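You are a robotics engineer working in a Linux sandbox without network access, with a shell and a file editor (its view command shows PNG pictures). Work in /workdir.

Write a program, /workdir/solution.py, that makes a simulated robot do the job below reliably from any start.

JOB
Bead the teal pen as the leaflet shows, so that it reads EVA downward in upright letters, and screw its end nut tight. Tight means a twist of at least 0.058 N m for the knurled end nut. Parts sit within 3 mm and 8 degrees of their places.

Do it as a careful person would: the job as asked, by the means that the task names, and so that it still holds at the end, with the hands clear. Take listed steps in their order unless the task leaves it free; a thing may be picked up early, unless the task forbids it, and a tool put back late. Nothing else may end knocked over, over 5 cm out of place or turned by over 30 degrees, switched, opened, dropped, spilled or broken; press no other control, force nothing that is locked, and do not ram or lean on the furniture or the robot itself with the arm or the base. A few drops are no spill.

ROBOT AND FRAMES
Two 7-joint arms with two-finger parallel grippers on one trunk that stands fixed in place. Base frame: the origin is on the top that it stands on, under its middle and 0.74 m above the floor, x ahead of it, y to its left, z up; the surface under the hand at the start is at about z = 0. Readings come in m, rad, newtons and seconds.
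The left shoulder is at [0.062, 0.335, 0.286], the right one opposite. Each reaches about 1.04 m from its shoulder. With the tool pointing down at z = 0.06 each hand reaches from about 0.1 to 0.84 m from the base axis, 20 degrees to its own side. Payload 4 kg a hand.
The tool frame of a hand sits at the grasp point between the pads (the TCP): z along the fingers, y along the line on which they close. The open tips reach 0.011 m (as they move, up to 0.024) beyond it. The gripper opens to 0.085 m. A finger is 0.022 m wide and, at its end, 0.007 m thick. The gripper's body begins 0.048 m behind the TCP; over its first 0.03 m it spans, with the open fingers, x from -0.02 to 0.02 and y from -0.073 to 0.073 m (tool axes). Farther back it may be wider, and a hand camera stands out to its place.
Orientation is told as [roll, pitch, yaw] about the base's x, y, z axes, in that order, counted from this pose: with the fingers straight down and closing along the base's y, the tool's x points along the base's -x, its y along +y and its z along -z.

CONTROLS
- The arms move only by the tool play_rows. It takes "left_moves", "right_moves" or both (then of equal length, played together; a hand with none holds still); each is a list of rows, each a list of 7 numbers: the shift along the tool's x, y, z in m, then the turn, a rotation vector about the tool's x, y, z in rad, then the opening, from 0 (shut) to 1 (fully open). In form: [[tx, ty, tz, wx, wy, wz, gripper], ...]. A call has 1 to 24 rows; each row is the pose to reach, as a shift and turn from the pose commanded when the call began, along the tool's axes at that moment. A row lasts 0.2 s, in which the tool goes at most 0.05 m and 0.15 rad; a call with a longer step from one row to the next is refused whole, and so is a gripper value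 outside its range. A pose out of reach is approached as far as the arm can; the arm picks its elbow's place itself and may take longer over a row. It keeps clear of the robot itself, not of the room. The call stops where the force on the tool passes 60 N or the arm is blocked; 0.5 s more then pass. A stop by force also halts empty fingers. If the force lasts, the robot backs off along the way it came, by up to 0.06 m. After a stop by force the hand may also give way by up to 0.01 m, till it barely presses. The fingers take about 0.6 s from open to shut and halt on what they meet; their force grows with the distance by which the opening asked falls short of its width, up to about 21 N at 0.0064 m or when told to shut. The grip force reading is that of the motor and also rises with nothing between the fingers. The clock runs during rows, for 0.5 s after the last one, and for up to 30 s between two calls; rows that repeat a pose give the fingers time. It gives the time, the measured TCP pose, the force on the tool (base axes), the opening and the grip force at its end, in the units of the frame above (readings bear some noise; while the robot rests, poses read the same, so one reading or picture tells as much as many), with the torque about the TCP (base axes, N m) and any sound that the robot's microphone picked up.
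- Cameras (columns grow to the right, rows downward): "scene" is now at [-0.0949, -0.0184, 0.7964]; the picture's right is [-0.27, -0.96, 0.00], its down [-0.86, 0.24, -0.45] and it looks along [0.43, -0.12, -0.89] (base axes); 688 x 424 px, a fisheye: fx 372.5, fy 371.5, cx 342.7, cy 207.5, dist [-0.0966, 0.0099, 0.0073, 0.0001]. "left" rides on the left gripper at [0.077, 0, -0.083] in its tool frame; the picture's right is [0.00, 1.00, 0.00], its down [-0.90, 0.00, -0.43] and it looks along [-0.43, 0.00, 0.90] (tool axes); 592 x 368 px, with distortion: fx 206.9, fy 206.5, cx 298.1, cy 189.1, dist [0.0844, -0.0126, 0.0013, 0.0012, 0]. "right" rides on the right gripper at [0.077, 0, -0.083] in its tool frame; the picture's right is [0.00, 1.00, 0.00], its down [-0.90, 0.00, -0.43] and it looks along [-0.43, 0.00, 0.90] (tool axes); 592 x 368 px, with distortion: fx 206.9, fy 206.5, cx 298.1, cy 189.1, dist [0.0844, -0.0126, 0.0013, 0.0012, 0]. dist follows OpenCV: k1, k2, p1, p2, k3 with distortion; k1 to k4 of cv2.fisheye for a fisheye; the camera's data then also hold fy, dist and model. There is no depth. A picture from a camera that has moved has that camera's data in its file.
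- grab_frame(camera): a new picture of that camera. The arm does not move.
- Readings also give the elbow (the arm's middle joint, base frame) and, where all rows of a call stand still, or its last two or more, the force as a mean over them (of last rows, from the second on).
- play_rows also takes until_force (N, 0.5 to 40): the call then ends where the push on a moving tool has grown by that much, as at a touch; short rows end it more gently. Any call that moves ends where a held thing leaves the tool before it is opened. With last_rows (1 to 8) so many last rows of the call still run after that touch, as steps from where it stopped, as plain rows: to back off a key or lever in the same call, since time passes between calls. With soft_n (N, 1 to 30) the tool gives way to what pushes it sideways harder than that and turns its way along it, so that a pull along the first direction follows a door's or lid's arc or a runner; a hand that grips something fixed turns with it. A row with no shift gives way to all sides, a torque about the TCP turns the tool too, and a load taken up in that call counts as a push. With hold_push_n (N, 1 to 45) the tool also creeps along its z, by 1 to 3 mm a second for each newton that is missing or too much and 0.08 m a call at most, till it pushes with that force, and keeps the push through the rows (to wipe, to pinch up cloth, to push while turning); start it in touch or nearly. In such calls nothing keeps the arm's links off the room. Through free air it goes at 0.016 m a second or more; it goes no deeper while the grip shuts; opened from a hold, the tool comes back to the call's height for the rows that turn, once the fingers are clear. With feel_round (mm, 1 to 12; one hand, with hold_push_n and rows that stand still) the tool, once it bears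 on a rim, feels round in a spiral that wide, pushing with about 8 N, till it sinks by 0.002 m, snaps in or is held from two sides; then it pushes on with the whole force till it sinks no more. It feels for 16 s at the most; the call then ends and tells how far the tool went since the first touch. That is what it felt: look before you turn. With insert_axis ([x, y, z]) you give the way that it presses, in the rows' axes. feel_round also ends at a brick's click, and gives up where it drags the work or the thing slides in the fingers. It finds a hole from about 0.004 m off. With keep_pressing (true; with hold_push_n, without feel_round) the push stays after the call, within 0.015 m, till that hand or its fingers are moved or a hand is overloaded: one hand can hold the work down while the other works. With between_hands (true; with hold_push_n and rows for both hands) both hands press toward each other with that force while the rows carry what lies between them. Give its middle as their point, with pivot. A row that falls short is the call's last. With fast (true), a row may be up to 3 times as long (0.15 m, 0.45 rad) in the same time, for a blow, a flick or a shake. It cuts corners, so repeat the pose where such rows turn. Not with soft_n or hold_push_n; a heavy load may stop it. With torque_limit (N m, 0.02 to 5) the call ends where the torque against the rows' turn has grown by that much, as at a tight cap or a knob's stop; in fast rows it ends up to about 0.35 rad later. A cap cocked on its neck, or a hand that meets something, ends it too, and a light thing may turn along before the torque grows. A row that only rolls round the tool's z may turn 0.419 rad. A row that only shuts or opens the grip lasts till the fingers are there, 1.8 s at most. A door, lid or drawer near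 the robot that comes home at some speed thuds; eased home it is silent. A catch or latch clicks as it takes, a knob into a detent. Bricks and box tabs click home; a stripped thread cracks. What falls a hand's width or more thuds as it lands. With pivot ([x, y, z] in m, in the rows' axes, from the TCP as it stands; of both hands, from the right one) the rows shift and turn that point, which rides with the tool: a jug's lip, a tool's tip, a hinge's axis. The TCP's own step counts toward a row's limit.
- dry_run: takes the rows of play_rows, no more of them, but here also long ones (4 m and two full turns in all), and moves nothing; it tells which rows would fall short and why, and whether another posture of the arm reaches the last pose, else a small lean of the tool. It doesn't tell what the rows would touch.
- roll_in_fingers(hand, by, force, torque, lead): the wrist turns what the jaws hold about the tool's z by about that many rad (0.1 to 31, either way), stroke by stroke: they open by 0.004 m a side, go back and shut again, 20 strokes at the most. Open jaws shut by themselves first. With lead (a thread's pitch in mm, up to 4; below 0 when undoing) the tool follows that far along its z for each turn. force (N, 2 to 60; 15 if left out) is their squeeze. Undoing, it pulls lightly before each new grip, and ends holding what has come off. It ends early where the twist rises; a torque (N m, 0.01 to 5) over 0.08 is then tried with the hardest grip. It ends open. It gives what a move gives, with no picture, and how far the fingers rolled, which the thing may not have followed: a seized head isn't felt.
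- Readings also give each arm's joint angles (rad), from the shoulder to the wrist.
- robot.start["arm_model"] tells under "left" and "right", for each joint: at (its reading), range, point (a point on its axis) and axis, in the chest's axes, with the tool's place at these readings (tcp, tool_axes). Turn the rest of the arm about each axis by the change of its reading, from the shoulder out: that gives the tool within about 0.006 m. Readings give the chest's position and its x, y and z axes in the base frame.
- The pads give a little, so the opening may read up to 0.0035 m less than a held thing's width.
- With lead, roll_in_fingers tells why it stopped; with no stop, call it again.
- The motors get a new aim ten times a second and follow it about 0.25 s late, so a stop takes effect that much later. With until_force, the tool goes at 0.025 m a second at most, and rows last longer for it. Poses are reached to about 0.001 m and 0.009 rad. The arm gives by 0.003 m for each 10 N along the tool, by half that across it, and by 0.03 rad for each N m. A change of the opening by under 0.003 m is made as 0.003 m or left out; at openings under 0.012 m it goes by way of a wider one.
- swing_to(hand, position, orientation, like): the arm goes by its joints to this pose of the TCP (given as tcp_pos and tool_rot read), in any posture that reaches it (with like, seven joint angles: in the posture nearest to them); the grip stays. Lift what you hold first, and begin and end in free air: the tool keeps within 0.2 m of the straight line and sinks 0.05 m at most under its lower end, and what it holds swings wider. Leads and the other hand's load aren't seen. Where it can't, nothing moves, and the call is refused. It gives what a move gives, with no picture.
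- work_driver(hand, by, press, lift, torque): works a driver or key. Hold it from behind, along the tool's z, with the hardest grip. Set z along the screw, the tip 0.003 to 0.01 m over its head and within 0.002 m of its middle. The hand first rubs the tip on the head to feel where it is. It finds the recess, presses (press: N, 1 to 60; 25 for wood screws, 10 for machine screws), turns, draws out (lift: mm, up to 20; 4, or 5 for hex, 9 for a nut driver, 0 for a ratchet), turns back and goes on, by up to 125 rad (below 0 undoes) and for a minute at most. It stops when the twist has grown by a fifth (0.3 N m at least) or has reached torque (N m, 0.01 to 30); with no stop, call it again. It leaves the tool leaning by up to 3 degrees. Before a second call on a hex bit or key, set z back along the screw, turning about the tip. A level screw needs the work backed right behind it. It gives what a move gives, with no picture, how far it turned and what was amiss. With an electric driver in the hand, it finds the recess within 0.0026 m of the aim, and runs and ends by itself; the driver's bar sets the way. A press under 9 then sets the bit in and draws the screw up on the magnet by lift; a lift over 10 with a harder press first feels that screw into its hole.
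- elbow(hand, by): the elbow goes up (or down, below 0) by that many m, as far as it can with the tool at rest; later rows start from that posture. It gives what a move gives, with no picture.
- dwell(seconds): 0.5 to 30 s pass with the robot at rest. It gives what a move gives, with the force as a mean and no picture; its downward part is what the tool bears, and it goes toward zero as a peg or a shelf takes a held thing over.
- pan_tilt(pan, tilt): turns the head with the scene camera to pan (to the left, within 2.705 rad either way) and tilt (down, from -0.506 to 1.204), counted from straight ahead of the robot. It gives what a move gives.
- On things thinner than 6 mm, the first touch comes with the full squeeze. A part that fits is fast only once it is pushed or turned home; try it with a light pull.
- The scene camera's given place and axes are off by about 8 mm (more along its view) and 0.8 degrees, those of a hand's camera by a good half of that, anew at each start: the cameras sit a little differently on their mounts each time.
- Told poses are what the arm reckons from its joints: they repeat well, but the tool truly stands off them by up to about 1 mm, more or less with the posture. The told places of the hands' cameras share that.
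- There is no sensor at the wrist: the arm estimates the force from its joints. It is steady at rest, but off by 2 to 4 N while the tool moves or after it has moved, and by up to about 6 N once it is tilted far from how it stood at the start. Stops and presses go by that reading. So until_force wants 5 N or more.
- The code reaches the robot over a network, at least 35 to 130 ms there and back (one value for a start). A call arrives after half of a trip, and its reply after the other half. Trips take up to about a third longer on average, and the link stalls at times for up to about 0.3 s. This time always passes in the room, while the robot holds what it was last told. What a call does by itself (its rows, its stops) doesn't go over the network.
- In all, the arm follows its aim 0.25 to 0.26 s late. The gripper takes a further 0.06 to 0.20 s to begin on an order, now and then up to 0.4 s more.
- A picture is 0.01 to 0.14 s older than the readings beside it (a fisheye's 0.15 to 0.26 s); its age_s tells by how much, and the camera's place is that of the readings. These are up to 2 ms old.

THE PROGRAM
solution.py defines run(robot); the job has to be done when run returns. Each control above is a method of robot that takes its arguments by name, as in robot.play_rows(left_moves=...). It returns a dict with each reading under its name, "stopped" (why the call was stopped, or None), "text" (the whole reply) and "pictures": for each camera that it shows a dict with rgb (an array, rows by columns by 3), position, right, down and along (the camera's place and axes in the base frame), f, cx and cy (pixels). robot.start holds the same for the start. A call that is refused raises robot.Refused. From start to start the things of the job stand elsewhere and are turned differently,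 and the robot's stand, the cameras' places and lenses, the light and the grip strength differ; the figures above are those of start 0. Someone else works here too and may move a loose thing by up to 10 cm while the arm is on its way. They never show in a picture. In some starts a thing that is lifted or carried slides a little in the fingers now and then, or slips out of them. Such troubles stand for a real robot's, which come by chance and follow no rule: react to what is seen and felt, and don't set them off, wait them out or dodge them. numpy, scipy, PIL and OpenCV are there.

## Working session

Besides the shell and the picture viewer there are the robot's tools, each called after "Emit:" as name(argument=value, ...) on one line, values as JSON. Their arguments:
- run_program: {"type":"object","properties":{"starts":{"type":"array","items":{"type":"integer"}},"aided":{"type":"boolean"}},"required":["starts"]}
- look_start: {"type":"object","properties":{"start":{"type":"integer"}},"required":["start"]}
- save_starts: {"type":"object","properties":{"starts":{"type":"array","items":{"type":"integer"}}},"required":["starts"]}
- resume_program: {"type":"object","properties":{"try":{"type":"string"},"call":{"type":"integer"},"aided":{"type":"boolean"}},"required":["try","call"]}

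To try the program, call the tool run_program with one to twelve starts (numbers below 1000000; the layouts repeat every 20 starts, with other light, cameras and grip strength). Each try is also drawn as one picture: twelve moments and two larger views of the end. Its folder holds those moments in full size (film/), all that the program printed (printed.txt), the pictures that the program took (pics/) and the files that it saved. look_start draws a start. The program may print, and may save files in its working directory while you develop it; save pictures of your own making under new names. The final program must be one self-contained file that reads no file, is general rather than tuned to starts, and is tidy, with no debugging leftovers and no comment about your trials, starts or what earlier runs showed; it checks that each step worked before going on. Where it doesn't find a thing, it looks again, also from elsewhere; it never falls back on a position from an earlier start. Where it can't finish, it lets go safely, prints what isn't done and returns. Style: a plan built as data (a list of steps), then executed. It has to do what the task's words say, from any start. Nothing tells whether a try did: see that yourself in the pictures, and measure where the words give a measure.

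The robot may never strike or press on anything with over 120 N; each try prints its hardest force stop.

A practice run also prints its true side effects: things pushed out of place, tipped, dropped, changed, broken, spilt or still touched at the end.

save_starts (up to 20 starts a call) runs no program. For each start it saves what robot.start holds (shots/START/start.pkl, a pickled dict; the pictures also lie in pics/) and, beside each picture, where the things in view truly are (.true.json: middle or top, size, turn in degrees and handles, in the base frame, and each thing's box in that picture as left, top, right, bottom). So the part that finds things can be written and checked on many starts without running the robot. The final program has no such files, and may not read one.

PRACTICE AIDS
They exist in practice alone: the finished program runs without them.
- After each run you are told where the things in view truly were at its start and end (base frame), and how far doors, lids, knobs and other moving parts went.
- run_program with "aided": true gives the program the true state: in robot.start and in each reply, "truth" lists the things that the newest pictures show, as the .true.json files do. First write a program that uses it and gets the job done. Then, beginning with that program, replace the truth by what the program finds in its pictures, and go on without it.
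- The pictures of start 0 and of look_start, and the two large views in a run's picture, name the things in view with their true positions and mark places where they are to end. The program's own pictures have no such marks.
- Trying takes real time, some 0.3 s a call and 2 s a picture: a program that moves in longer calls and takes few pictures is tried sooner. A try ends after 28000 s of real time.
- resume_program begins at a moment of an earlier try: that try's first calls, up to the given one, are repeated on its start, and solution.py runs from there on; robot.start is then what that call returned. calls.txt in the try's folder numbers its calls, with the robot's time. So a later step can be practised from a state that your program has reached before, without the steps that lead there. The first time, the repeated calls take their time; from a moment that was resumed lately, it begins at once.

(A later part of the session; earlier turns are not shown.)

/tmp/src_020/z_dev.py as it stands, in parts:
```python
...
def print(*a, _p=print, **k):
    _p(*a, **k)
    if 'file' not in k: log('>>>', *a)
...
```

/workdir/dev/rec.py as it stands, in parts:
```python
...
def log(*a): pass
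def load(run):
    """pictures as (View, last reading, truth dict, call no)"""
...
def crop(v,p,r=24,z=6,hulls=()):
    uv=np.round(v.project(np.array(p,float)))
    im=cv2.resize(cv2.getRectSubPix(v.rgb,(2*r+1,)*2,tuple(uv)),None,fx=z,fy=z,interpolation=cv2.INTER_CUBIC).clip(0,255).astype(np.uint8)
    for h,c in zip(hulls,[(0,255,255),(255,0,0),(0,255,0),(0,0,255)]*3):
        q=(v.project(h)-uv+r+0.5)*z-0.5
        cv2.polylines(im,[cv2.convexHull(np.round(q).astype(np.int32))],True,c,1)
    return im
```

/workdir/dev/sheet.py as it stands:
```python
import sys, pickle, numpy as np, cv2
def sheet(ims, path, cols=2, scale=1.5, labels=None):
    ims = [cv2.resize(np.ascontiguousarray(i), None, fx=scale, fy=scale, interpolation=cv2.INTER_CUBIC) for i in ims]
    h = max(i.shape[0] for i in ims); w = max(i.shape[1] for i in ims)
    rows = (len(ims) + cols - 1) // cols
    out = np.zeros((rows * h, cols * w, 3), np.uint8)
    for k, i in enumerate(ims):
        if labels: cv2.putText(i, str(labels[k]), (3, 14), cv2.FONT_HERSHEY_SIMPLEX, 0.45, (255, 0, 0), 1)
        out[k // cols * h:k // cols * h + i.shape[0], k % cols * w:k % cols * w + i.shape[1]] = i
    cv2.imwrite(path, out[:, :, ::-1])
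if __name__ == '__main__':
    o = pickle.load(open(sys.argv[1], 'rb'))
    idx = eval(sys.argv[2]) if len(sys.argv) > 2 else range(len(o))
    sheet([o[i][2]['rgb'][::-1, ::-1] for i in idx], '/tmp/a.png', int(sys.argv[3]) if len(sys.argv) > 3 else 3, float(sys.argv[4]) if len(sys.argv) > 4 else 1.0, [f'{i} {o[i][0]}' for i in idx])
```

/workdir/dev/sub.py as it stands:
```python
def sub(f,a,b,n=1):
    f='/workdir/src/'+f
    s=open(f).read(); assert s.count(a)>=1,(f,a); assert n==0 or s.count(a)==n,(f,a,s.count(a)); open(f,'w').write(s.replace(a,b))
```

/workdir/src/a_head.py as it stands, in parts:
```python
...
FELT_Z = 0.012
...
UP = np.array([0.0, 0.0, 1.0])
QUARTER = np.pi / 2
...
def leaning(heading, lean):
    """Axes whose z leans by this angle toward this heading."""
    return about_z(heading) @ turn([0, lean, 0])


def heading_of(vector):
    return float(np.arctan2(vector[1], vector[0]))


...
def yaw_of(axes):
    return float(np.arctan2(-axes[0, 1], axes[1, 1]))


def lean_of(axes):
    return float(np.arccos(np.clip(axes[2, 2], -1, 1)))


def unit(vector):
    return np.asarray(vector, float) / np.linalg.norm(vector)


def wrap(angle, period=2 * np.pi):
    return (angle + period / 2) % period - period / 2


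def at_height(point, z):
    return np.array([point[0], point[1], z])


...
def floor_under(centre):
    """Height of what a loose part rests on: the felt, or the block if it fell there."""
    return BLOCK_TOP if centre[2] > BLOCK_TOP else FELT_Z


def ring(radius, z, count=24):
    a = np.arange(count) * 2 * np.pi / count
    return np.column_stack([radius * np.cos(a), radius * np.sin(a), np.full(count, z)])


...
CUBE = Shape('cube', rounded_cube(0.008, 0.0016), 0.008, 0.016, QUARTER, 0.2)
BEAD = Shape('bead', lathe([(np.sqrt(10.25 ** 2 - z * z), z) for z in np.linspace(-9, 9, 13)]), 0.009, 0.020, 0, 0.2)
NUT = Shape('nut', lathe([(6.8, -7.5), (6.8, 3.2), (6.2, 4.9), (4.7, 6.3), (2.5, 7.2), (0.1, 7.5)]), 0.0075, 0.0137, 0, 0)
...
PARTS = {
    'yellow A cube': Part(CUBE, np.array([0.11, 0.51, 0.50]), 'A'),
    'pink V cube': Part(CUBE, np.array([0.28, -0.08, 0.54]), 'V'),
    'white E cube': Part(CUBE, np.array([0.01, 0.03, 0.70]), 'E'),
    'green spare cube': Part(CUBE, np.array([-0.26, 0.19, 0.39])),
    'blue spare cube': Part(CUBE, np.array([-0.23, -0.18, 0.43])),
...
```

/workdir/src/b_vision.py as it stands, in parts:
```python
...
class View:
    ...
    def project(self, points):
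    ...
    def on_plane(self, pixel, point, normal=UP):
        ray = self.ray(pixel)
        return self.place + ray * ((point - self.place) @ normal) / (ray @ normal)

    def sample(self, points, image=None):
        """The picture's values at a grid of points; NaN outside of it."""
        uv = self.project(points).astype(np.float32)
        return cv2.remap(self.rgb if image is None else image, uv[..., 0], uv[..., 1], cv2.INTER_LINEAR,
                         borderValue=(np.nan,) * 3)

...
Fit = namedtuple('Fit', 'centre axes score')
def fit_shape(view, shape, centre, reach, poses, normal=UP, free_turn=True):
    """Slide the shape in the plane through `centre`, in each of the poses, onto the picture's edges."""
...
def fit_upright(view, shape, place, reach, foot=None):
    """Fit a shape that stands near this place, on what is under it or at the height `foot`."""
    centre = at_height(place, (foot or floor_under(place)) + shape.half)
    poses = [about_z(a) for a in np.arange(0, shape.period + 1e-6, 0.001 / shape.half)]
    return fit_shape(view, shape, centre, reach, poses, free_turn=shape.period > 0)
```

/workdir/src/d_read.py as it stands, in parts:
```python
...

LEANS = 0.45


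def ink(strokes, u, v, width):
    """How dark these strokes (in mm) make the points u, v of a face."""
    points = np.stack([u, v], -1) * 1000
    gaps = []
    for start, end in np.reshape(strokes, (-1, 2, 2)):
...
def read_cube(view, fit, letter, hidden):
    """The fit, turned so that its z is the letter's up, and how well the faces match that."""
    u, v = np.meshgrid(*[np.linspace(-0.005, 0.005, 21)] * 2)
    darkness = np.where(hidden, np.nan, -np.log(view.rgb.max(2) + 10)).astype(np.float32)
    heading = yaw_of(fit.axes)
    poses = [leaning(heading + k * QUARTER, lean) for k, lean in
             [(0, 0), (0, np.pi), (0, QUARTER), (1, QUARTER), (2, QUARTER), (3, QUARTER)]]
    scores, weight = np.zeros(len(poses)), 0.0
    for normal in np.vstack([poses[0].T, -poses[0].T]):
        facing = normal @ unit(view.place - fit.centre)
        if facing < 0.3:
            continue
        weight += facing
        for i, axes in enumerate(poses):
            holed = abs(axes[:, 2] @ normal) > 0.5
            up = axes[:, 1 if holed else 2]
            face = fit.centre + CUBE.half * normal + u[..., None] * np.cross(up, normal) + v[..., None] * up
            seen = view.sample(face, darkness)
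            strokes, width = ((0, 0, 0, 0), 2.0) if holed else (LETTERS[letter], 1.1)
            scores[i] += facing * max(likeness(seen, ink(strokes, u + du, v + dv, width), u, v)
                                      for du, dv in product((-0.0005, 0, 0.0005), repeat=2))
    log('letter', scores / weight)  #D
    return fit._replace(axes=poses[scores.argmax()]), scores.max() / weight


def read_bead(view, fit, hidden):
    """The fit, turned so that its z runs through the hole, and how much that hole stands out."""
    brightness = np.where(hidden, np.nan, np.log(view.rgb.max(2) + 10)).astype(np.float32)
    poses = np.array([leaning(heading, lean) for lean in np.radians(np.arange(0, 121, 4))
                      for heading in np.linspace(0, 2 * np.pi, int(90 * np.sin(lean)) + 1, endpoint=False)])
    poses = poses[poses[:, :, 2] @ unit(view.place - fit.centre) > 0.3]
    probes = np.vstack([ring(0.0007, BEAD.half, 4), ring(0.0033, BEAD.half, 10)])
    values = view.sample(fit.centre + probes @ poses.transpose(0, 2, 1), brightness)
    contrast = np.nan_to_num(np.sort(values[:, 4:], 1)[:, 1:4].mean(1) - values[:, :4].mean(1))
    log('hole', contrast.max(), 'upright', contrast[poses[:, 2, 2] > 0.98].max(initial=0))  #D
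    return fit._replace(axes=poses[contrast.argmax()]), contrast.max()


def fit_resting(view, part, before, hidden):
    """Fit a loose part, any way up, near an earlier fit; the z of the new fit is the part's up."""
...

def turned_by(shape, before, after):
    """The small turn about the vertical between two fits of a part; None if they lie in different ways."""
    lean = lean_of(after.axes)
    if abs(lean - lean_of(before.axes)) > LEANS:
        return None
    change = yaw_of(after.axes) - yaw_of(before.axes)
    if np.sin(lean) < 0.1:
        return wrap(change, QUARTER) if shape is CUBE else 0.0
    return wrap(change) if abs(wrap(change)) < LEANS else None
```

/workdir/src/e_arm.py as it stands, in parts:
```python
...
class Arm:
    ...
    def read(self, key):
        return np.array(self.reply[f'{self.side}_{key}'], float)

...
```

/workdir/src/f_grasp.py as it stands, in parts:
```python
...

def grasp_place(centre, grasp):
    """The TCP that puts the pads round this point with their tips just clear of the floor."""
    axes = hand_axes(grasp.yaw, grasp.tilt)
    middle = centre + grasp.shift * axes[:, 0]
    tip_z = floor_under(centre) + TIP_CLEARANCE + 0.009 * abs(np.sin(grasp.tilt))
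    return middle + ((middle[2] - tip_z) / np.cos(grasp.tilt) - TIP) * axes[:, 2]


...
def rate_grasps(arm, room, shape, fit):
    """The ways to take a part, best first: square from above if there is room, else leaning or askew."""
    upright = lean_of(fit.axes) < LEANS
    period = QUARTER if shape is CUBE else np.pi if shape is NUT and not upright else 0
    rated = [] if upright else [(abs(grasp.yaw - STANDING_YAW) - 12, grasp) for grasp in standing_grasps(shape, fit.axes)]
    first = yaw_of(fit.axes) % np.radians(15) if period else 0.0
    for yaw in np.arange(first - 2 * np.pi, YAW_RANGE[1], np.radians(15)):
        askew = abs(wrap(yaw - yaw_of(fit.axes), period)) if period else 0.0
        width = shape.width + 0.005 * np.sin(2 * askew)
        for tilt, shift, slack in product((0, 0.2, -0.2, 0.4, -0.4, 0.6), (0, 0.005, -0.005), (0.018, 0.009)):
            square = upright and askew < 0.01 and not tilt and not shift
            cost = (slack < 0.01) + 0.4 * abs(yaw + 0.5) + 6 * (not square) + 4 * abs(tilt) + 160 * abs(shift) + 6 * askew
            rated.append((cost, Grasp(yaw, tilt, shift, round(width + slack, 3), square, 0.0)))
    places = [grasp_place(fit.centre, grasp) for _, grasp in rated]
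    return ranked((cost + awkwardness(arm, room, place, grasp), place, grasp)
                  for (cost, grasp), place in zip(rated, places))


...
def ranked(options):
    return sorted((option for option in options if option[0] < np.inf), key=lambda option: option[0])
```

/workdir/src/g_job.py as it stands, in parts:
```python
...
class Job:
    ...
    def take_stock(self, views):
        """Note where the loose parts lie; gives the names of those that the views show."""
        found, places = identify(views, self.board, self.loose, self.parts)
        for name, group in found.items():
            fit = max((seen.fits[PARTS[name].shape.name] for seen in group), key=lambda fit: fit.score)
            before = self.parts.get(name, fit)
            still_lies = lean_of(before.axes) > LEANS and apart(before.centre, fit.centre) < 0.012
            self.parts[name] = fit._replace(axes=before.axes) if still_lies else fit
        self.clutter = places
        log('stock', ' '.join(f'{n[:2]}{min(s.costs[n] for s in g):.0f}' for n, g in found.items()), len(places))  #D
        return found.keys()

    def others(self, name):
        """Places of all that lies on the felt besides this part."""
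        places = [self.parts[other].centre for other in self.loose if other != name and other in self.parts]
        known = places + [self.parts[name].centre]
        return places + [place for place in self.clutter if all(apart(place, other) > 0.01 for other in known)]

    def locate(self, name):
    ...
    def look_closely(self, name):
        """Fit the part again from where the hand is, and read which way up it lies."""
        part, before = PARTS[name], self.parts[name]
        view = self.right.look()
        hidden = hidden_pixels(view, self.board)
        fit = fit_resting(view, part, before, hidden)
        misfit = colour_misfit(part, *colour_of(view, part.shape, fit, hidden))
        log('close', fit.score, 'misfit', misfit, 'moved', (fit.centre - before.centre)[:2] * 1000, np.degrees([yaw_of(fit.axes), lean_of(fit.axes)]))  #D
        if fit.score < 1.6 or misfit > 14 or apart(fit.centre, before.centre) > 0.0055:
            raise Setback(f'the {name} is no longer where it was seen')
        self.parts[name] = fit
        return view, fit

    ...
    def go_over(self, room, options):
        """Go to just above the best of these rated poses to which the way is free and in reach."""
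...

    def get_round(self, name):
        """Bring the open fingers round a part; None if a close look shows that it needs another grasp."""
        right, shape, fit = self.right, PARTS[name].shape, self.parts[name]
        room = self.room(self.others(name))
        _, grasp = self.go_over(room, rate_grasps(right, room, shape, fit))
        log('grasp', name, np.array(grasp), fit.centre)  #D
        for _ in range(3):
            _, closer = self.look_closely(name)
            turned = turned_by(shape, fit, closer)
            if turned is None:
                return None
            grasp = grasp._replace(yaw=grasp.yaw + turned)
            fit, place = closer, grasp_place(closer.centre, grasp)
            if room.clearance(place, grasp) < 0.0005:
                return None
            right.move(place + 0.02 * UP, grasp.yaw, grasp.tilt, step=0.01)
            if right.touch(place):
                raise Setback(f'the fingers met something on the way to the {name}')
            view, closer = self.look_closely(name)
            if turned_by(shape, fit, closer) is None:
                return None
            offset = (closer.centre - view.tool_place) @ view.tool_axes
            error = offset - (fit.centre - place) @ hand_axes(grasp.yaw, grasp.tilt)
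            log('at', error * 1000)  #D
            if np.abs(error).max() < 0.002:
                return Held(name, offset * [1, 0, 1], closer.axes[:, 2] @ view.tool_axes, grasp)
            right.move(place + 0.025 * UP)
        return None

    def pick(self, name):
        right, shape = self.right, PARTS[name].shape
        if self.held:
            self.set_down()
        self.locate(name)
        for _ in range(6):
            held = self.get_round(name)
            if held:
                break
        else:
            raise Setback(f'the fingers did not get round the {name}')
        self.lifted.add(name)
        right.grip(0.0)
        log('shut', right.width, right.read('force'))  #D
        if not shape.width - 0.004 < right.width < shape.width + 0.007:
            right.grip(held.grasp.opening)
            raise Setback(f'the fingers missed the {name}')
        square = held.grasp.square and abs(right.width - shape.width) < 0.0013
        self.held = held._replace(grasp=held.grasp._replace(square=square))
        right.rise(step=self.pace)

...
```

```bash
cd /workdir; cat > /tmp/b.py <<'E'
exec(open('/workdir/dev/rec.py').read())
import re
D=[]
for s in [64,77,61,72,53,78]:
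    run=f'023_start{s}'
    P,rec=load(run); L=open(f'runs/{run}/log.txt').read()
    laid=dict((n[0],float(h)) for n,h in re.findall(r'LAID (\w+) \w+ (\S+)',L))
    for i,tag,n,yaw in re.findall(r'p(\d+) t\d+ TOUR (\w+) (\w) (\S+)',L):
        v,last,T,c=P[int(i)]; t=T.get('knurled' if n=='e' else 'purple')
        if t: D.append((s,n,v.rgb.astype(np.uint8),int(i),t,laid.get(n),float(yaw)))
    print(s,laid)
    for n in 'e':
      for up in (0,1):
        row=[]
        for d in D:
            if d[0]!=s or d[1]!=n or (d[4]['tilt']<20)!=up: continue
            v=P[d[3]][0]; ce=np.array(d[4]['centre'])
            fit=fit_upright(v,NUT,ce,0.004)
            poses=[leaning(h,QUARTER) for h in np.radians(np.arange(0,360,10))]
            ly=fit_shape(v,NUT,at_height(ce,FELT_Z+NUT.width/2),0.004,poses)
            row.append(f"{d[6]:.0f}:{fit.score-ly.score:+.2f}/{np.degrees(yaw_of(ly.axes)):.0f}")
        print('  up' if up else '  ly',d[4]['yaw'],' '.join(row))
E
python3 /tmp/b.py; grep -v "stock\|block" runs/023_start78/log.txt | sed -n '/LAID/,$p' | grep -v TOUR | cut -c1-170 | head -24
```

```text
64 {'p': -134.3}
  ly 10.0 
  up 10.0 0:-0.02/-44 -22:-0.04/-54 -45:+0.07/-46 -68:-0.04/-75 -90:-0.05/-82 -112:-0.14/-61 -135:+0.01/-99 -158:+0.04/-110 -180:+0.13/-120 0:+0.15/-173 -22:+0.15/-10 -45:+0.19/-56
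77 {'e': -14.77, 'p': -89.82}
  ly -57.0 0:-0.04/-22 -22:+0.09/165 -45:+0.01/168 -68:-0.09/-15 -90:-0.16/-12 -112:-0.18/-19 -135:-0.19/-19 -158:-0.11/-16 -180:+0.02/-18
  up -57.0 0:+0.12/5 -22:+0.15/164 -45:+0.16/140 -68:+0.15/-69 -90:+0.14/-93 -112:+0.16/64 -135:+0.15/41 -158:+0.15/19 -180:+0.14/1
61 {'e': -44.92, 'p': -134.6}
  ly 59.0 0:-0.16/-46 -22:+0.01/-45 -45:+0.03/-46 -68:+0.02/-46 -90:-0.06/-45 -112:-0.09/-37 -135:-0.25/-51 -158:-0.24/-47 -180:-0.13/-48
  up 59.0 0:+0.17/-179 -22:+0.19/160 -45:+0.18/139 -68:+0.16/-71 -90:+0.17/-89 -112:+0.21/67 -135:+0.18/47 -158:+0.23/29 -180:+0.22/-0
72 {'e': -44.99}
  ly -143.0 0:-0.16/-46 -22:-0.08/-48 -45:+0.06/138 -68:+0.03/-46 -90:-0.02/-42 -112:-0.12/-40 -135:-0.20/-45 -158:-0.20/-46 -180:-0.11/-42
  up -143.0 0:+0.13/2 -22:+0.11/-26 -45:+0.11/-49 -68:+0.12/109 -90:+0.14/84 -112:+0.13/68 -135:+0.11/43 -158:+0.10/-152 -180:+0.10/0
53 {'e': -44.98, 'p': -134.6}
  ly 61.0 0:-0.15/-47 -22:-0.05/-48 -45:+0.01/-47 -68:-0.02/-46 -90:-0.08/-48 -112:-0.09/-46 -135:-0.22/-49 -158:-0.24/-51 -180:-0.21/-49
  up 61.0 0:+0.19/-179 -22:+0.18/164 -45:+0.18/139 -68:+0.17/-73 -90:+0.19/91 -112:+0.19/71 -135:+0.20/47 -158:+0.19/-158 -180:+0.16/-170
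78 {'e': -44.89}
  ly -136.0 0:-0.22/-46 -22:-0.12/-50 -45:-0.01/-43 -68:-0.03/-43 -90:-0.16/-45 -112:-0.16/-44 -135:-0.31/-48 -158:-0.29/-48 -180:-0.21/-46
  up -136.0 0:+0.18/-172 -22:+0.15/-10 -45:+0.17/-62 -68:+0.18/-65 -90:+0.20/-89 -112:+0.23/63 -135:+0.19/48 -158:+0.17/26 -180:+0.15/-179
c60 p17 t113 LAID end nut -44.89
c90 p28 t143 grasp purple bead [-1.66 -0.56 0.00 0.04 0.00 1.31] [0.2322 -0.2509 0.021]
c91 p29 t143 hole 0.3957 upright 0.3957
c91 p29 t143 hole 0.3874 upright 0.3874
c91 p29 t143 close 2.163 misfit 1.624 moved [0.65 1.84] [176.68 90.00]
c97 p29 t150 grasp purple bead [-1.66 -0.56 0.00 0.04 0.00 1.31] [0.2329 -0.249 0.022]
c98 p30 t150 hole 0.3682 upright 0.3682
c98 p30 t150 hole 0.3672 upright 0.3672
c98 p30 t150 close 2.135 misfit 1.645 moved [-0.2946 0.0972] [176.68 90.00]
c101 p31 t152 hole 0.5049 upright 0.5049
c101 p31 t152 close 2.298 misfit 14.95 moved [-0.05 -1.92] [-0 0]
c101 p31 t152 >>> lay: the purple bead is no longer where it was seen
c109 p32 t166 grasp purple bead [-1.66 -0.56 0.00 0.04 0.00 1.31] [0.2321 -0.251 0.021]
c110 p33 t166 hole 0.4175 upright 0.4175
c110 p33 t166 hole 0.3957 upright 0.3957
c110 p33 t166 close 2.156 misfit 1.882 moved [0.58 2.01] [176.68 90.00]
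c113 p34 t168 hole 0.2244 upright 0.2244
c113 p34 t168 hole 0.2437 upright 0.2325
c113 p34 t168 close 2.231 misfit 14.66 moved [-0.08 1.08] [176.68 90.00]
c113 p34 t168 >>> lay: the purple bead is no longer where it was seen
c121 p35 t182 grasp purple bead [-1.66 -0.56 0.00 0.04 0.00 1.31] [0.2321 -0.2509 0.021]
c122 p36 t182 hole 0.2709 upright 0.2709
c122 p36 t182 hole 0.2649 upright 0.2649
c122 p36 t182 close 2.119 misfit 2.065 moved [0.49 1.79] [176.68 90.00]
```

```bash
cd /workdir; cat > /tmp/b.py <<'E'
exec(open('/workdir/dev/rec.py').read())
import re
ims=[];lab=[]
for s in [64,77,61,72,53]:
    run=f'023_start{s}'
    P,rec=load(run); L=open(f'runs/{run}/log.txt').read()
    row=[]
    for i,tag,n,yaw in re.findall(r'p(\d+) t\d+ TOUR (\w+) (\w) (\S+)',L):
        v,last,T,c=P[int(i)]; t=T.get('knurled' if n=='e' else 'purple')
        if not t: continue
        ce=np.array(t['centre'])
        if n=='e' and s==64: ims.append(crop(v,ce,40,2)); lab.append(f"{i} {ce[:2]}")
        if n=='p':
            hid=np.zeros(v.rgb.shape[:2],bool)
            got=[]
            def log(*a): got.append(a)
            fit=fit_resting(v,PARTS['purple bead'],Fit(ce,np.eye(3),0),hid)
            row.append(f"{float(yaw):.0f}:{got[-1][1]:.2f}({got[0][3]:.2f})/{np.degrees(yaw_of(fit.axes)):.0f},{np.degrees(lean_of(fit.axes)):.0f}")
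    print(s,t['tilt'],t['yaw'],' '.join(row))
sheet(ims,'/tmp/s.png',6,1,lab)
E
python3 /tmp/b.py; grep -v "stock\|block" runs/023_start64/log.txt | grep -v TOUR | cut -c1-170 | head -24
```

```text
64 70 10.0 0:0.02(0.00)/-89,90 -22:0.01(0.00)/-111,90 -45:0.01(0.00)/-135,90 -68:0.04(0.00)/-157,90 -90:0.04(0.00)/-180,90 -112:-0.02(0.00)/157,90 -135:0.13(0.00)/134,90 -158:0.09(0.00)/112,90 -180:0.23(0.00)/89,90
77 70 -57.0 0:0.07(0.00)/-89,90 -22:0.17(0.09)/-113,90 -45:0.12(0.03)/-135,90 -68:-0.04(0.00)/-158,90 -90:-0.03(0.00)/179,90 -112:0.07(0.01)/157,90 -135:0.17(0.00)/135,90 -158:0.28(0.00)/111,90 -180:0.54(0.00)/-4,64
61 83 59.0 0:0.06(0.00)/-89,90 -22:0.07(0.00)/-112,90 -45:0.08(0.00)/-135,90 -68:0.08(0.07)/-157,90 -90:0.03(0.03)/-180,90 -112:0.00(0.00)/158,90 -135:0.02(0.00)/135,90 -158:0.03(0.00)/112,90 -180:0.02(0.00)/90,90
72 110 -143.0 0:0.10(0.00)/-91,90 -22:0.06(0.00)/-112,90 -45:0.02(0.00)/-135,90 -68:0.05(0.00)/-158,90 -90:0.08(0.00)/-179,90 -112:0.05(0.00)/158,90 -135:0.02(0.00)/136,90 -158:0.03(0.00)/113,90 -180:0.07(0.00)/90,90
53 83 61.0 0:0.05(0.00)/-88,90 -22:0.04(0.00)/-110,90 -45:0.04(0.00)/-134,90 -68:0.02(0.00)/-155,90 -90:0.05(0.05)/-177,90 -112:-0.00(0.00)/160,90 -135:0.01(0.00)/137,90 -158:0.01(0.00)/115,90 -180:0.05(0.00)/92,90
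c15 p4 t43 mount [0.24 2.39 -1.34 4.85 1.77 0.88] scatter 0.09595 [('ye', 5), ('pi', 5), ('wh', 5), ('gr', 4), ('bl', 5), ('pu', 4), ('en', 4)]
c45 p15 t83 grasp end nut [-0.88 -0.56 0.00 0.03 0.00 1.31] [0.2936 -0.0262 0.0195]
c46 p16 t83 nut 2.062 2.148
c46 p16 t83 close 2.148 misfit 3.11 moved [-1.05 2.84] [125.64 90.00]
c52 p16 t91 grasp end nut [-0.88 -0.56 0.00 0.03 0.00 1.31] [0.2925 -0.0234 0.0189]
c53 p17 t91 nut 2.058 2.129
c53 p17 t91 close 2.129 misfit 4.289 moved [-0.0014 0.2422] [126.23 90.00]
c56 p18 t94 nut 2.195 2.178
c56 p18 t94 close 2.195 misfit 5.639 moved [1.85 -2.56] [-0 0]
c62 p18 t102 grasp end nut [-0.88 -0.56 0.00 0.03 0.00 1.31] [0.2944 -0.0257 0.0195]
c63 p19 t102 nut 2.065 2.136
c63 p19 t102 close 2.136 misfit 3.559 moved [-1.48 2.24] [125.80 90.00]
c69 p19 t110 grasp end nut [-0.88 -0.56 0.00 0.03 0.00 1.31] [0.2929 -0.0234 0.0189]
c70 p20 t110 nut 2.034 2.126
c70 p20 t110 close 2.126 misfit 4.576 moved [-0.6568 0.6247] [124.93 90.00]
c73 p21 t113 nut 2.18 2.162
c73 p21 t113 close 2.18 misfit 5.422 moved [2.53 -2.72] [-0 0]
c79 p21 t121 grasp end nut [-0.88 -0.56 0.00 0.03 0.00 1.31] [0.2947 -0.0255 0.0195]
c80 p22 t121 nut 2.064 2.128
c80 p22 t121 close 2.128 misfit 4.326 moved [-2.25 2.04] [126.22 90.00]
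c86 p22 t129 grasp end nut [-0.88 -0.56 0.00 0.03 0.00 1.31] [0.2925 -0.0235 0.0188]
c87 p23 t129 nut 2.037 2.12
c87 p23 t129 close 2.12 misfit 4.399 moved [0.0597 0.3087] [124.27 90.00]
c90 p24 t132 nut 2.179 2.158
```

View /tmp/s.png

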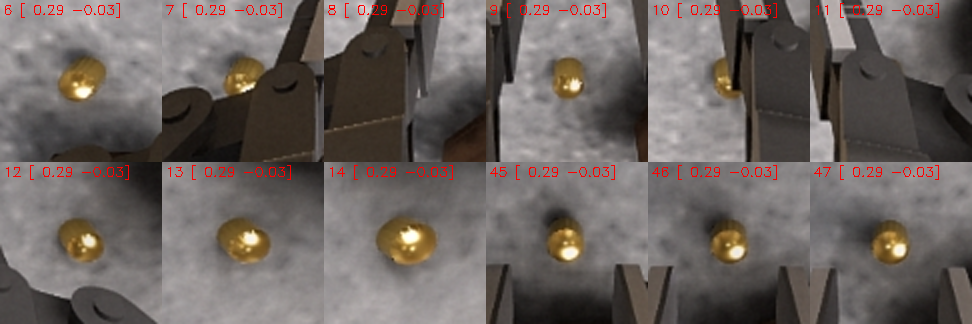

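```bash
cd /workdir; python3 - <<'E'
exec(open('/workdir/dev/sub.py').read())
s=open('/workdir/src/d_read.py').read()
a=s.index('def read_bead'); b=s.index('def turned_by')
s=s[:a]+'''def find_hole(view, centre, hidden):
    """The axes whose z runs through the bead's hole, and how much that hole stands out."""
    brightness = np.where(hidden, np.nan, np.log(view.rgb.max(2) + 10)).astype(np.float32)
    poses = np.array([leaning(heading, lean) for lean in np.radians(np.arange(0, 121, 4))
                      for heading in np.linspace(0, 2 * np.pi, int(90 * np.sin(lean)) + 1, endpoint=False)])
    poses = poses[poses[:, :, 2] @ unit(view.place - centre) > 0.3]
    probes = np.vstack([ring(0.0007, BEAD.half, 4), ring(0.0033, BEAD.half, 10)])
    values = view.sample(centre + probes @ poses.transpose(0, 2, 1), brightness)
    contrast = np.nan_to_num(np.sort(values[:, 4:], 1)[:, 1:4].mean(1) - values[:, :4].mean(1))
    log('hole', contrast.max(), 'upright', contrast[poses[:, 2, 2] > 0.98].max(initial=0))  #D
    return poses[contrast.argmax()], contrast.max()


def read_bead(view, fit, before, hidden):
    """The upright fit if the hole shows on top, else that of the bead on its side."""
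    axes, contrast = find_hole(view, fit.centre, hidden)
    if not lies(axes) and contrast > 0.25:
        return fit
    centre = view.on_plane(view.project(fit.centre), (floor_under(fit.centre) + BEAD.width / 2) * UP)
    axes, contrast = find_hole(view, centre, hidden)
    if contrast < 0.3 or not lies(axes):
        # No hole shows: an earlier reading holds if that agrees with it, else the hole runs across the view.
        sight_line = unit(view.place - centre)
        holds = lies(before.axes) and abs(before.axes[:, 2] @ sight_line) < 0.7
        axes = before.axes if holds else leaning(heading_of(sight_line) + QUARTER, QUARTER)
    return Fit(centre, axes, fit.score)


def read_nut(view, fit, before):
    """The upright fit or that of the nut on its side. End on, it looks upright, so then an earlier reading holds."""
    sight_line = heading_of(view.place - fit.centre)
    poses = [leaning(heading, QUARTER) for heading in np.radians(np.arange(0, 360, 10))
             if abs(wrap(heading - sight_line, np.pi)) > 0.6
             or lies(before.axes) and abs(wrap(heading - yaw_of(before.axes))) < 0.3]
    lying = fit_shape(view, NUT, at_height(fit.centre, floor_under(fit.centre) + NUT.width / 2), 0.004, poses)
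    log('nut', fit.score, lying.score)  #D
    return lying if lying.score + 0.11 * lies(before.axes) > fit.score else fit


def fit_resting(view, part, before, hidden):
    """Fit a loose part, any way up, near an earlier fit; the z of the new fit is the part's up."""
    hidden = hidden & (floor_under(before.centre) == FELT_Z)
    fit = fit_upright(view, part.shape, before.centre, 0.006)
    if part.shape is CUBE:
        return read_cube(view, fit, part.letter, hidden)
    return read_bead(view, fit, before, hidden) if part.shape is BEAD else read_nut(view, fit, before)


'''+s[b:]
s=s.replace('''    """The fit, turned so that its z is the letter's up, and how well the faces match that."""''','''    """The fit, turned so that its z is the letter's up."""''')
s=s.replace("    return fit._replace(axes=poses[scores.argmax()]), scores.max() / weight","    return fit._replace(axes=poses[scores.argmax()])")
s=s.replace("    scores, weight = np.zeros(len(poses)), 0.0\n","    scores = np.zeros(len(poses))\n").replace("        weight += facing\n","").replace("log('letter', scores / weight)","log('letter', scores)")
s=s.replace('''LEANS = 0.45

''','''LEANS = 0.45


def lies(axes):
    return lean_of(axes) > LEANS

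''')
open('/workdir/src/d_read.py','w').write(s)
sub('f_grasp.py','upright = lean_of(fit.axes) < LEANS','upright = not lies(fit.axes)')
sub('g_job.py','still_lies = lean_of(before.axes) > LEANS and','still_lies = lies(before.axes) and')
sub('g_job.py','misfit > 14 or','misfit > 22 or')
sub('g_job.py','''    def get_round(self, name):''','''    def look_across(self, name):
        """Look at a part from the side that its grasp will not show."""
        room = self.room(self.others(name))
        options = rate_grasps(self.right, room, PARTS[name].shape, self.parts[name])
        if options and options[0].grasp.square:
            across = [option for option in options if abs(wrap(option.grasp.yaw - options[0].grasp.yaw, np.pi)) > 1.2]
            self.go_over(room, across or options)
            self.look_closely(name)

    def get_round(self, name):''')
sub('g_job.py','''        self.locate(name)
        for _ in range(6):''','''        self.locate(name)
        if shape is NUT:
            self.look_across(name)
        for _ in range(6):''')
sub('f_grasp.py','''

def grasp_place(''','''Option = namedtuple('Option', 'cost place grasp')


def grasp_place(''')
sub('f_grasp.py','''    return sorted((option for option in options if option[0] < np.inf), key=lambda option: option[0])''','''    return sorted((Option(*option) for option in options if option[0] < np.inf), key=lambda option: option.cost)''')
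E
cat > /tmp/b.py <<'E'
exec(open('/workdir/dev/rec.py').read())
import re
for run in ['023_start64','023_start77','023_start61','023_start72','023_start53','023_start78','022_start61','022_start77','022_start66']:
    P,rec=load(run); L=open(f'runs/{run}/log.txt').read()
    rows={0:[],1:[]}
    for i in sorted(set(map(int,re.findall(r'p(\d+) t\d+ (?:TOUR \w+ e|nut )',L))))[:30]:
        v,last,T,c=P[i]; t=T.get('knurled')
        if not t: continue
        ce=np.array(t['centre'])
        if np.abs((ce-v.tool_place)@v.tool_axes)[:2].max()>0.025: continue
        got=[]
        def log(*a): got.append(a)
        fit=fit_resting(v,PARTS['end nut'],Fit(ce,np.eye(3),0),np.zeros(v.rgb.shape[:2],bool))
        tilt=np.degrees(np.arccos(-v.tool_axes[2,2]))
        rows[t['tilt']>20].append(f"{got[0][1]-got[0][2]:+.2f}"+('t' if tilt>5 else '')+(f"/{np.degrees(yaw_of(fit.axes)):.0f}" if lies(fit.axes) else ''))
    print(run,'up',' '.join(rows[0])); print('    ly',' '.join(rows[1][:14]))
E
python3 /tmp/b.py
```

```text
023_start64 up +0.25t +0.22t +0.28t +0.26t +0.21t +0.31t +0.22t +0.17t +0.31t +0.21t +0.18t +0.26t +0.21t +0.22t +0.27t +0.23t +0.22t +0.30t +0.24t +0.26t +0.24t
    ly 
023_start77 up +0.23 +0.14 +0.13 +0.29 +0.14 +0.16 +0.14 +0.13 +0.12 +0.30t +0.34t
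    ly -0.04/-22 +0.18 +0.01 -0.09/-15 -0.16/-12 -0.18/-19 -0.19/-19 -0.11/-16 +0.02
023_start61 up +0.16 +0.17 +0.17 +0.16 +0.16 +0.19 +0.17 +0.20 +0.20 +0.37t +0.36t
    ly -0.16/-46 +0.03 +0.20 +0.02 -0.06/-45 -0.09/-37 -0.25/-48 -0.24/-47 -0.13/-48
023_start72 up +0.18 +0.10 +0.13 +0.12 +0.25 +0.27 +0.30 +0.10 +0.28 +0.25t +0.17t +0.33t +0.28t +0.17t +0.21t +0.29t
    ly -0.16/-46 -0.08/-48 +0.20 +0.04 -0.02/-42 -0.12/-40 -0.20/-46 -0.20/-46 -0.11/-42
023_start53 up +0.29 +0.33 +0.16 +0.17 +0.15 +0.17 +0.17 +0.19 +0.16 +0.31t +0.44t
    ly -0.14/-47 -0.05/-48 +0.25 +0.03 -0.08/-49 -0.09/-39 -0.22/-49 -0.24/-51 -0.21/-49
023_start78 up +0.28 +0.13 +0.17 +0.18 +0.19 +0.20 +0.17 +0.16 +0.15 +0.38t +0.53t
    ly -0.23/-46 -0.12/-50 +0.20 -0.03/-43 -0.16/-45 -0.16/-44 -0.31/-48 -0.29/-49 -0.21/-46
022_start61 up +0.35t +0.34t
    ly -0.02/-49 -0.01/134 +0.22 -0.01/-50 -0.08/-46 +0.16 -0.04/-50 +0.20 +0.19 +0.15 -0.08/-46 +0.19 -0.04/-50 -0.11/-47
022_start77 up +0.32t +0.25t
    ly -0.13/-164 +0.19 -0.17/-167 +0.27 -0.15/-167 +0.20 -0.15/-164 +0.24 -0.17/-164 +0.24 -0.17/-165 +0.24 -0.17/-167 +0.20
022_start66 up +0.31t +0.39t
    ly +0.04 -0.05/-43
```

```bash
cd /workdir && ls && wc -l src/*.py && cat dev/exp.py && cat /tmp/lay.py && cat /tmp/lay2.py && ls runs | tail -20
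```

```text
build.py
dev
pics
runs
shots
solution.py
src
start0
  135 src/a_head.py
  176 src/b_vision.py
   28 src/c_hand.py
  171 src/d_find.py
  112 src/d_read.py
  165 src/e_arm.py
  126 src/f_grasp.py
  547 src/g_job.py
   39 src/z_dev.py
 1499 total
import sys,glob
# usage: python3 dev/exp.py snippet.py  -> solution.py = src (without run) + snippet + dev wrapper
text=''.join(open(f).read() for f in sorted(glob.glob('/workdir/src/[a-y]*.py')))
text+='\n\n'+open(sys.argv[1]).read()+open('/workdir/src/z_dev.py').read()
open('/workdir/solution.py','w').write(text); compile(text,'s','exec')
def lay(job,name,mode):
    """dev: lay a part on its side (or flip, or put on the block)"""
    r=job.right; shape=PARTS[name].shape
    job.fetch(name)
    if mode=='block':
        rng=np.random.default_rng(int(abs(job.parts[name].centre[0])*1e5))
        room=Room(job.board,[])
        job.set_down(); 
        return
def lay_down(job,name):
    r=job.right; shape=PARTS[name].shape
    global rate_grasps
    keep=rate_grasps
    def fake(arm,room,shape,fit):
        h=yaw_of(fit.axes) if shape is CUBE else 0.3
        gs=[g for k in range(4) for g in standing_grasps(CUBE,leaning(h+k*QUARTER,QUARTER))]
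        gs=[g._replace(opening=round(shape.width+0.018,3)) for g in gs]
        return ranked((awkwardness(arm,room,grasp_place(fit.centre,g),g)+abs(g.yaw-STANDING_YAW),grasp_place(fit.centre,g),g) for g in gs)
    rate_grasps=fake
    try:
        job.pick(name)
    finally: rate_grasps=keep
    job.set_down()
    # forget what is known of it
    job.parts[name]=job.parts[name]._replace(axes=np.eye(3))
    log('LAID',name)
def run(robot):
    job=Job(robot)
    for e in PLAN[:2]: carry_out(job,e)
    for name in ['yellow A cube','white E cube','purple bead','end nut']:
        for _ in range(2):
            if attempt(job,'lay',lay_down,(name,)): break
            attempt(job,'clear',Job.clear_hands)
    job.lifted=set()
    for name in ['end nut','purple bead','white E cube','yellow A cube']:
        log('STAND',name)
        for _ in range(3):
            ok=attempt(job,'fetch',Job.fetch,(name,))
            if ok: job.held_offset(job.right.look())
            attempt(job,'clear',Job.clear_hands)
            if ok: break
    job.look_from(*SEARCH_POSES[0])
def lay_down(job,name):
    r=job.right; shape=PARTS[name].shape
    global rate_grasps
    keep=rate_grasps
    def fake(arm,room,shape,fit):
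        h=yaw_of(fit.axes) if shape is CUBE else 0.3
        gs=[g for k in np.arange(0,4,1 if shape is CUBE else 0.25) for g in standing_grasps(CUBE,leaning(h+k*QUARTER,QUARTER))]
        gs=[g._replace(opening=round(shape.width+0.018,3)) for g in gs]
        return ranked((awkwardness(arm,room,grasp_place(fit.centre,g),g)+abs(g.yaw-STANDING_YAW),grasp_place(fit.centre,g),g) for g in gs)
    rate_grasps=fake
    try:
        job.pick(name)
    finally: rate_grasps=keep
    job.set_down()
    log('LAID',name,np.degrees(yaw_of(job.parts[name].axes)))
def tour(job,name,tag):
    r=job.right
    job.locate(name); fit=job.parts[name]; room=job.room(job.others(name))
    for yaw in np.radians(np.arange(0,-181,-22.5)):
        g=Grasp(yaw,0.0,0,0.032,True,0); place=grasp_place(fit.centre,g)
        if room.clearance(place,g)<0.003: continue
        if apart(r.aim,place)>0.01 or abs(r.yaw-yaw)>0.5: job.go_over(room,[(0,place,g)])
        else: r.move(place+CLOSE*UP,yaw,0.0)
        r.look(); log('TOUR',tag,name[:1],np.degrees(yaw))
def run(robot):
    job=Job(robot)
    for e in PLAN[:2]: carry_out(job,e)
    attempt(job,'tour',tour,('end nut','up'))
    for name in ['end nut','purple bead']:
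        for _ in range(3):
            if attempt(job,'lay',lay_down,(name,)): break
            attempt(job,'clear',Job.clear_hands)
        attempt(job,'tour',tour,(name,'lying'))
018_start78
019_start61
020_start64
020_start68
020_start72
020_start75
020_start78
021_start68
021_start75
021_start78
022_start61
022_start64
022_start66
022_start77
023_start53
023_start61
023_start64
023_start72
023_start77
023_start78
```

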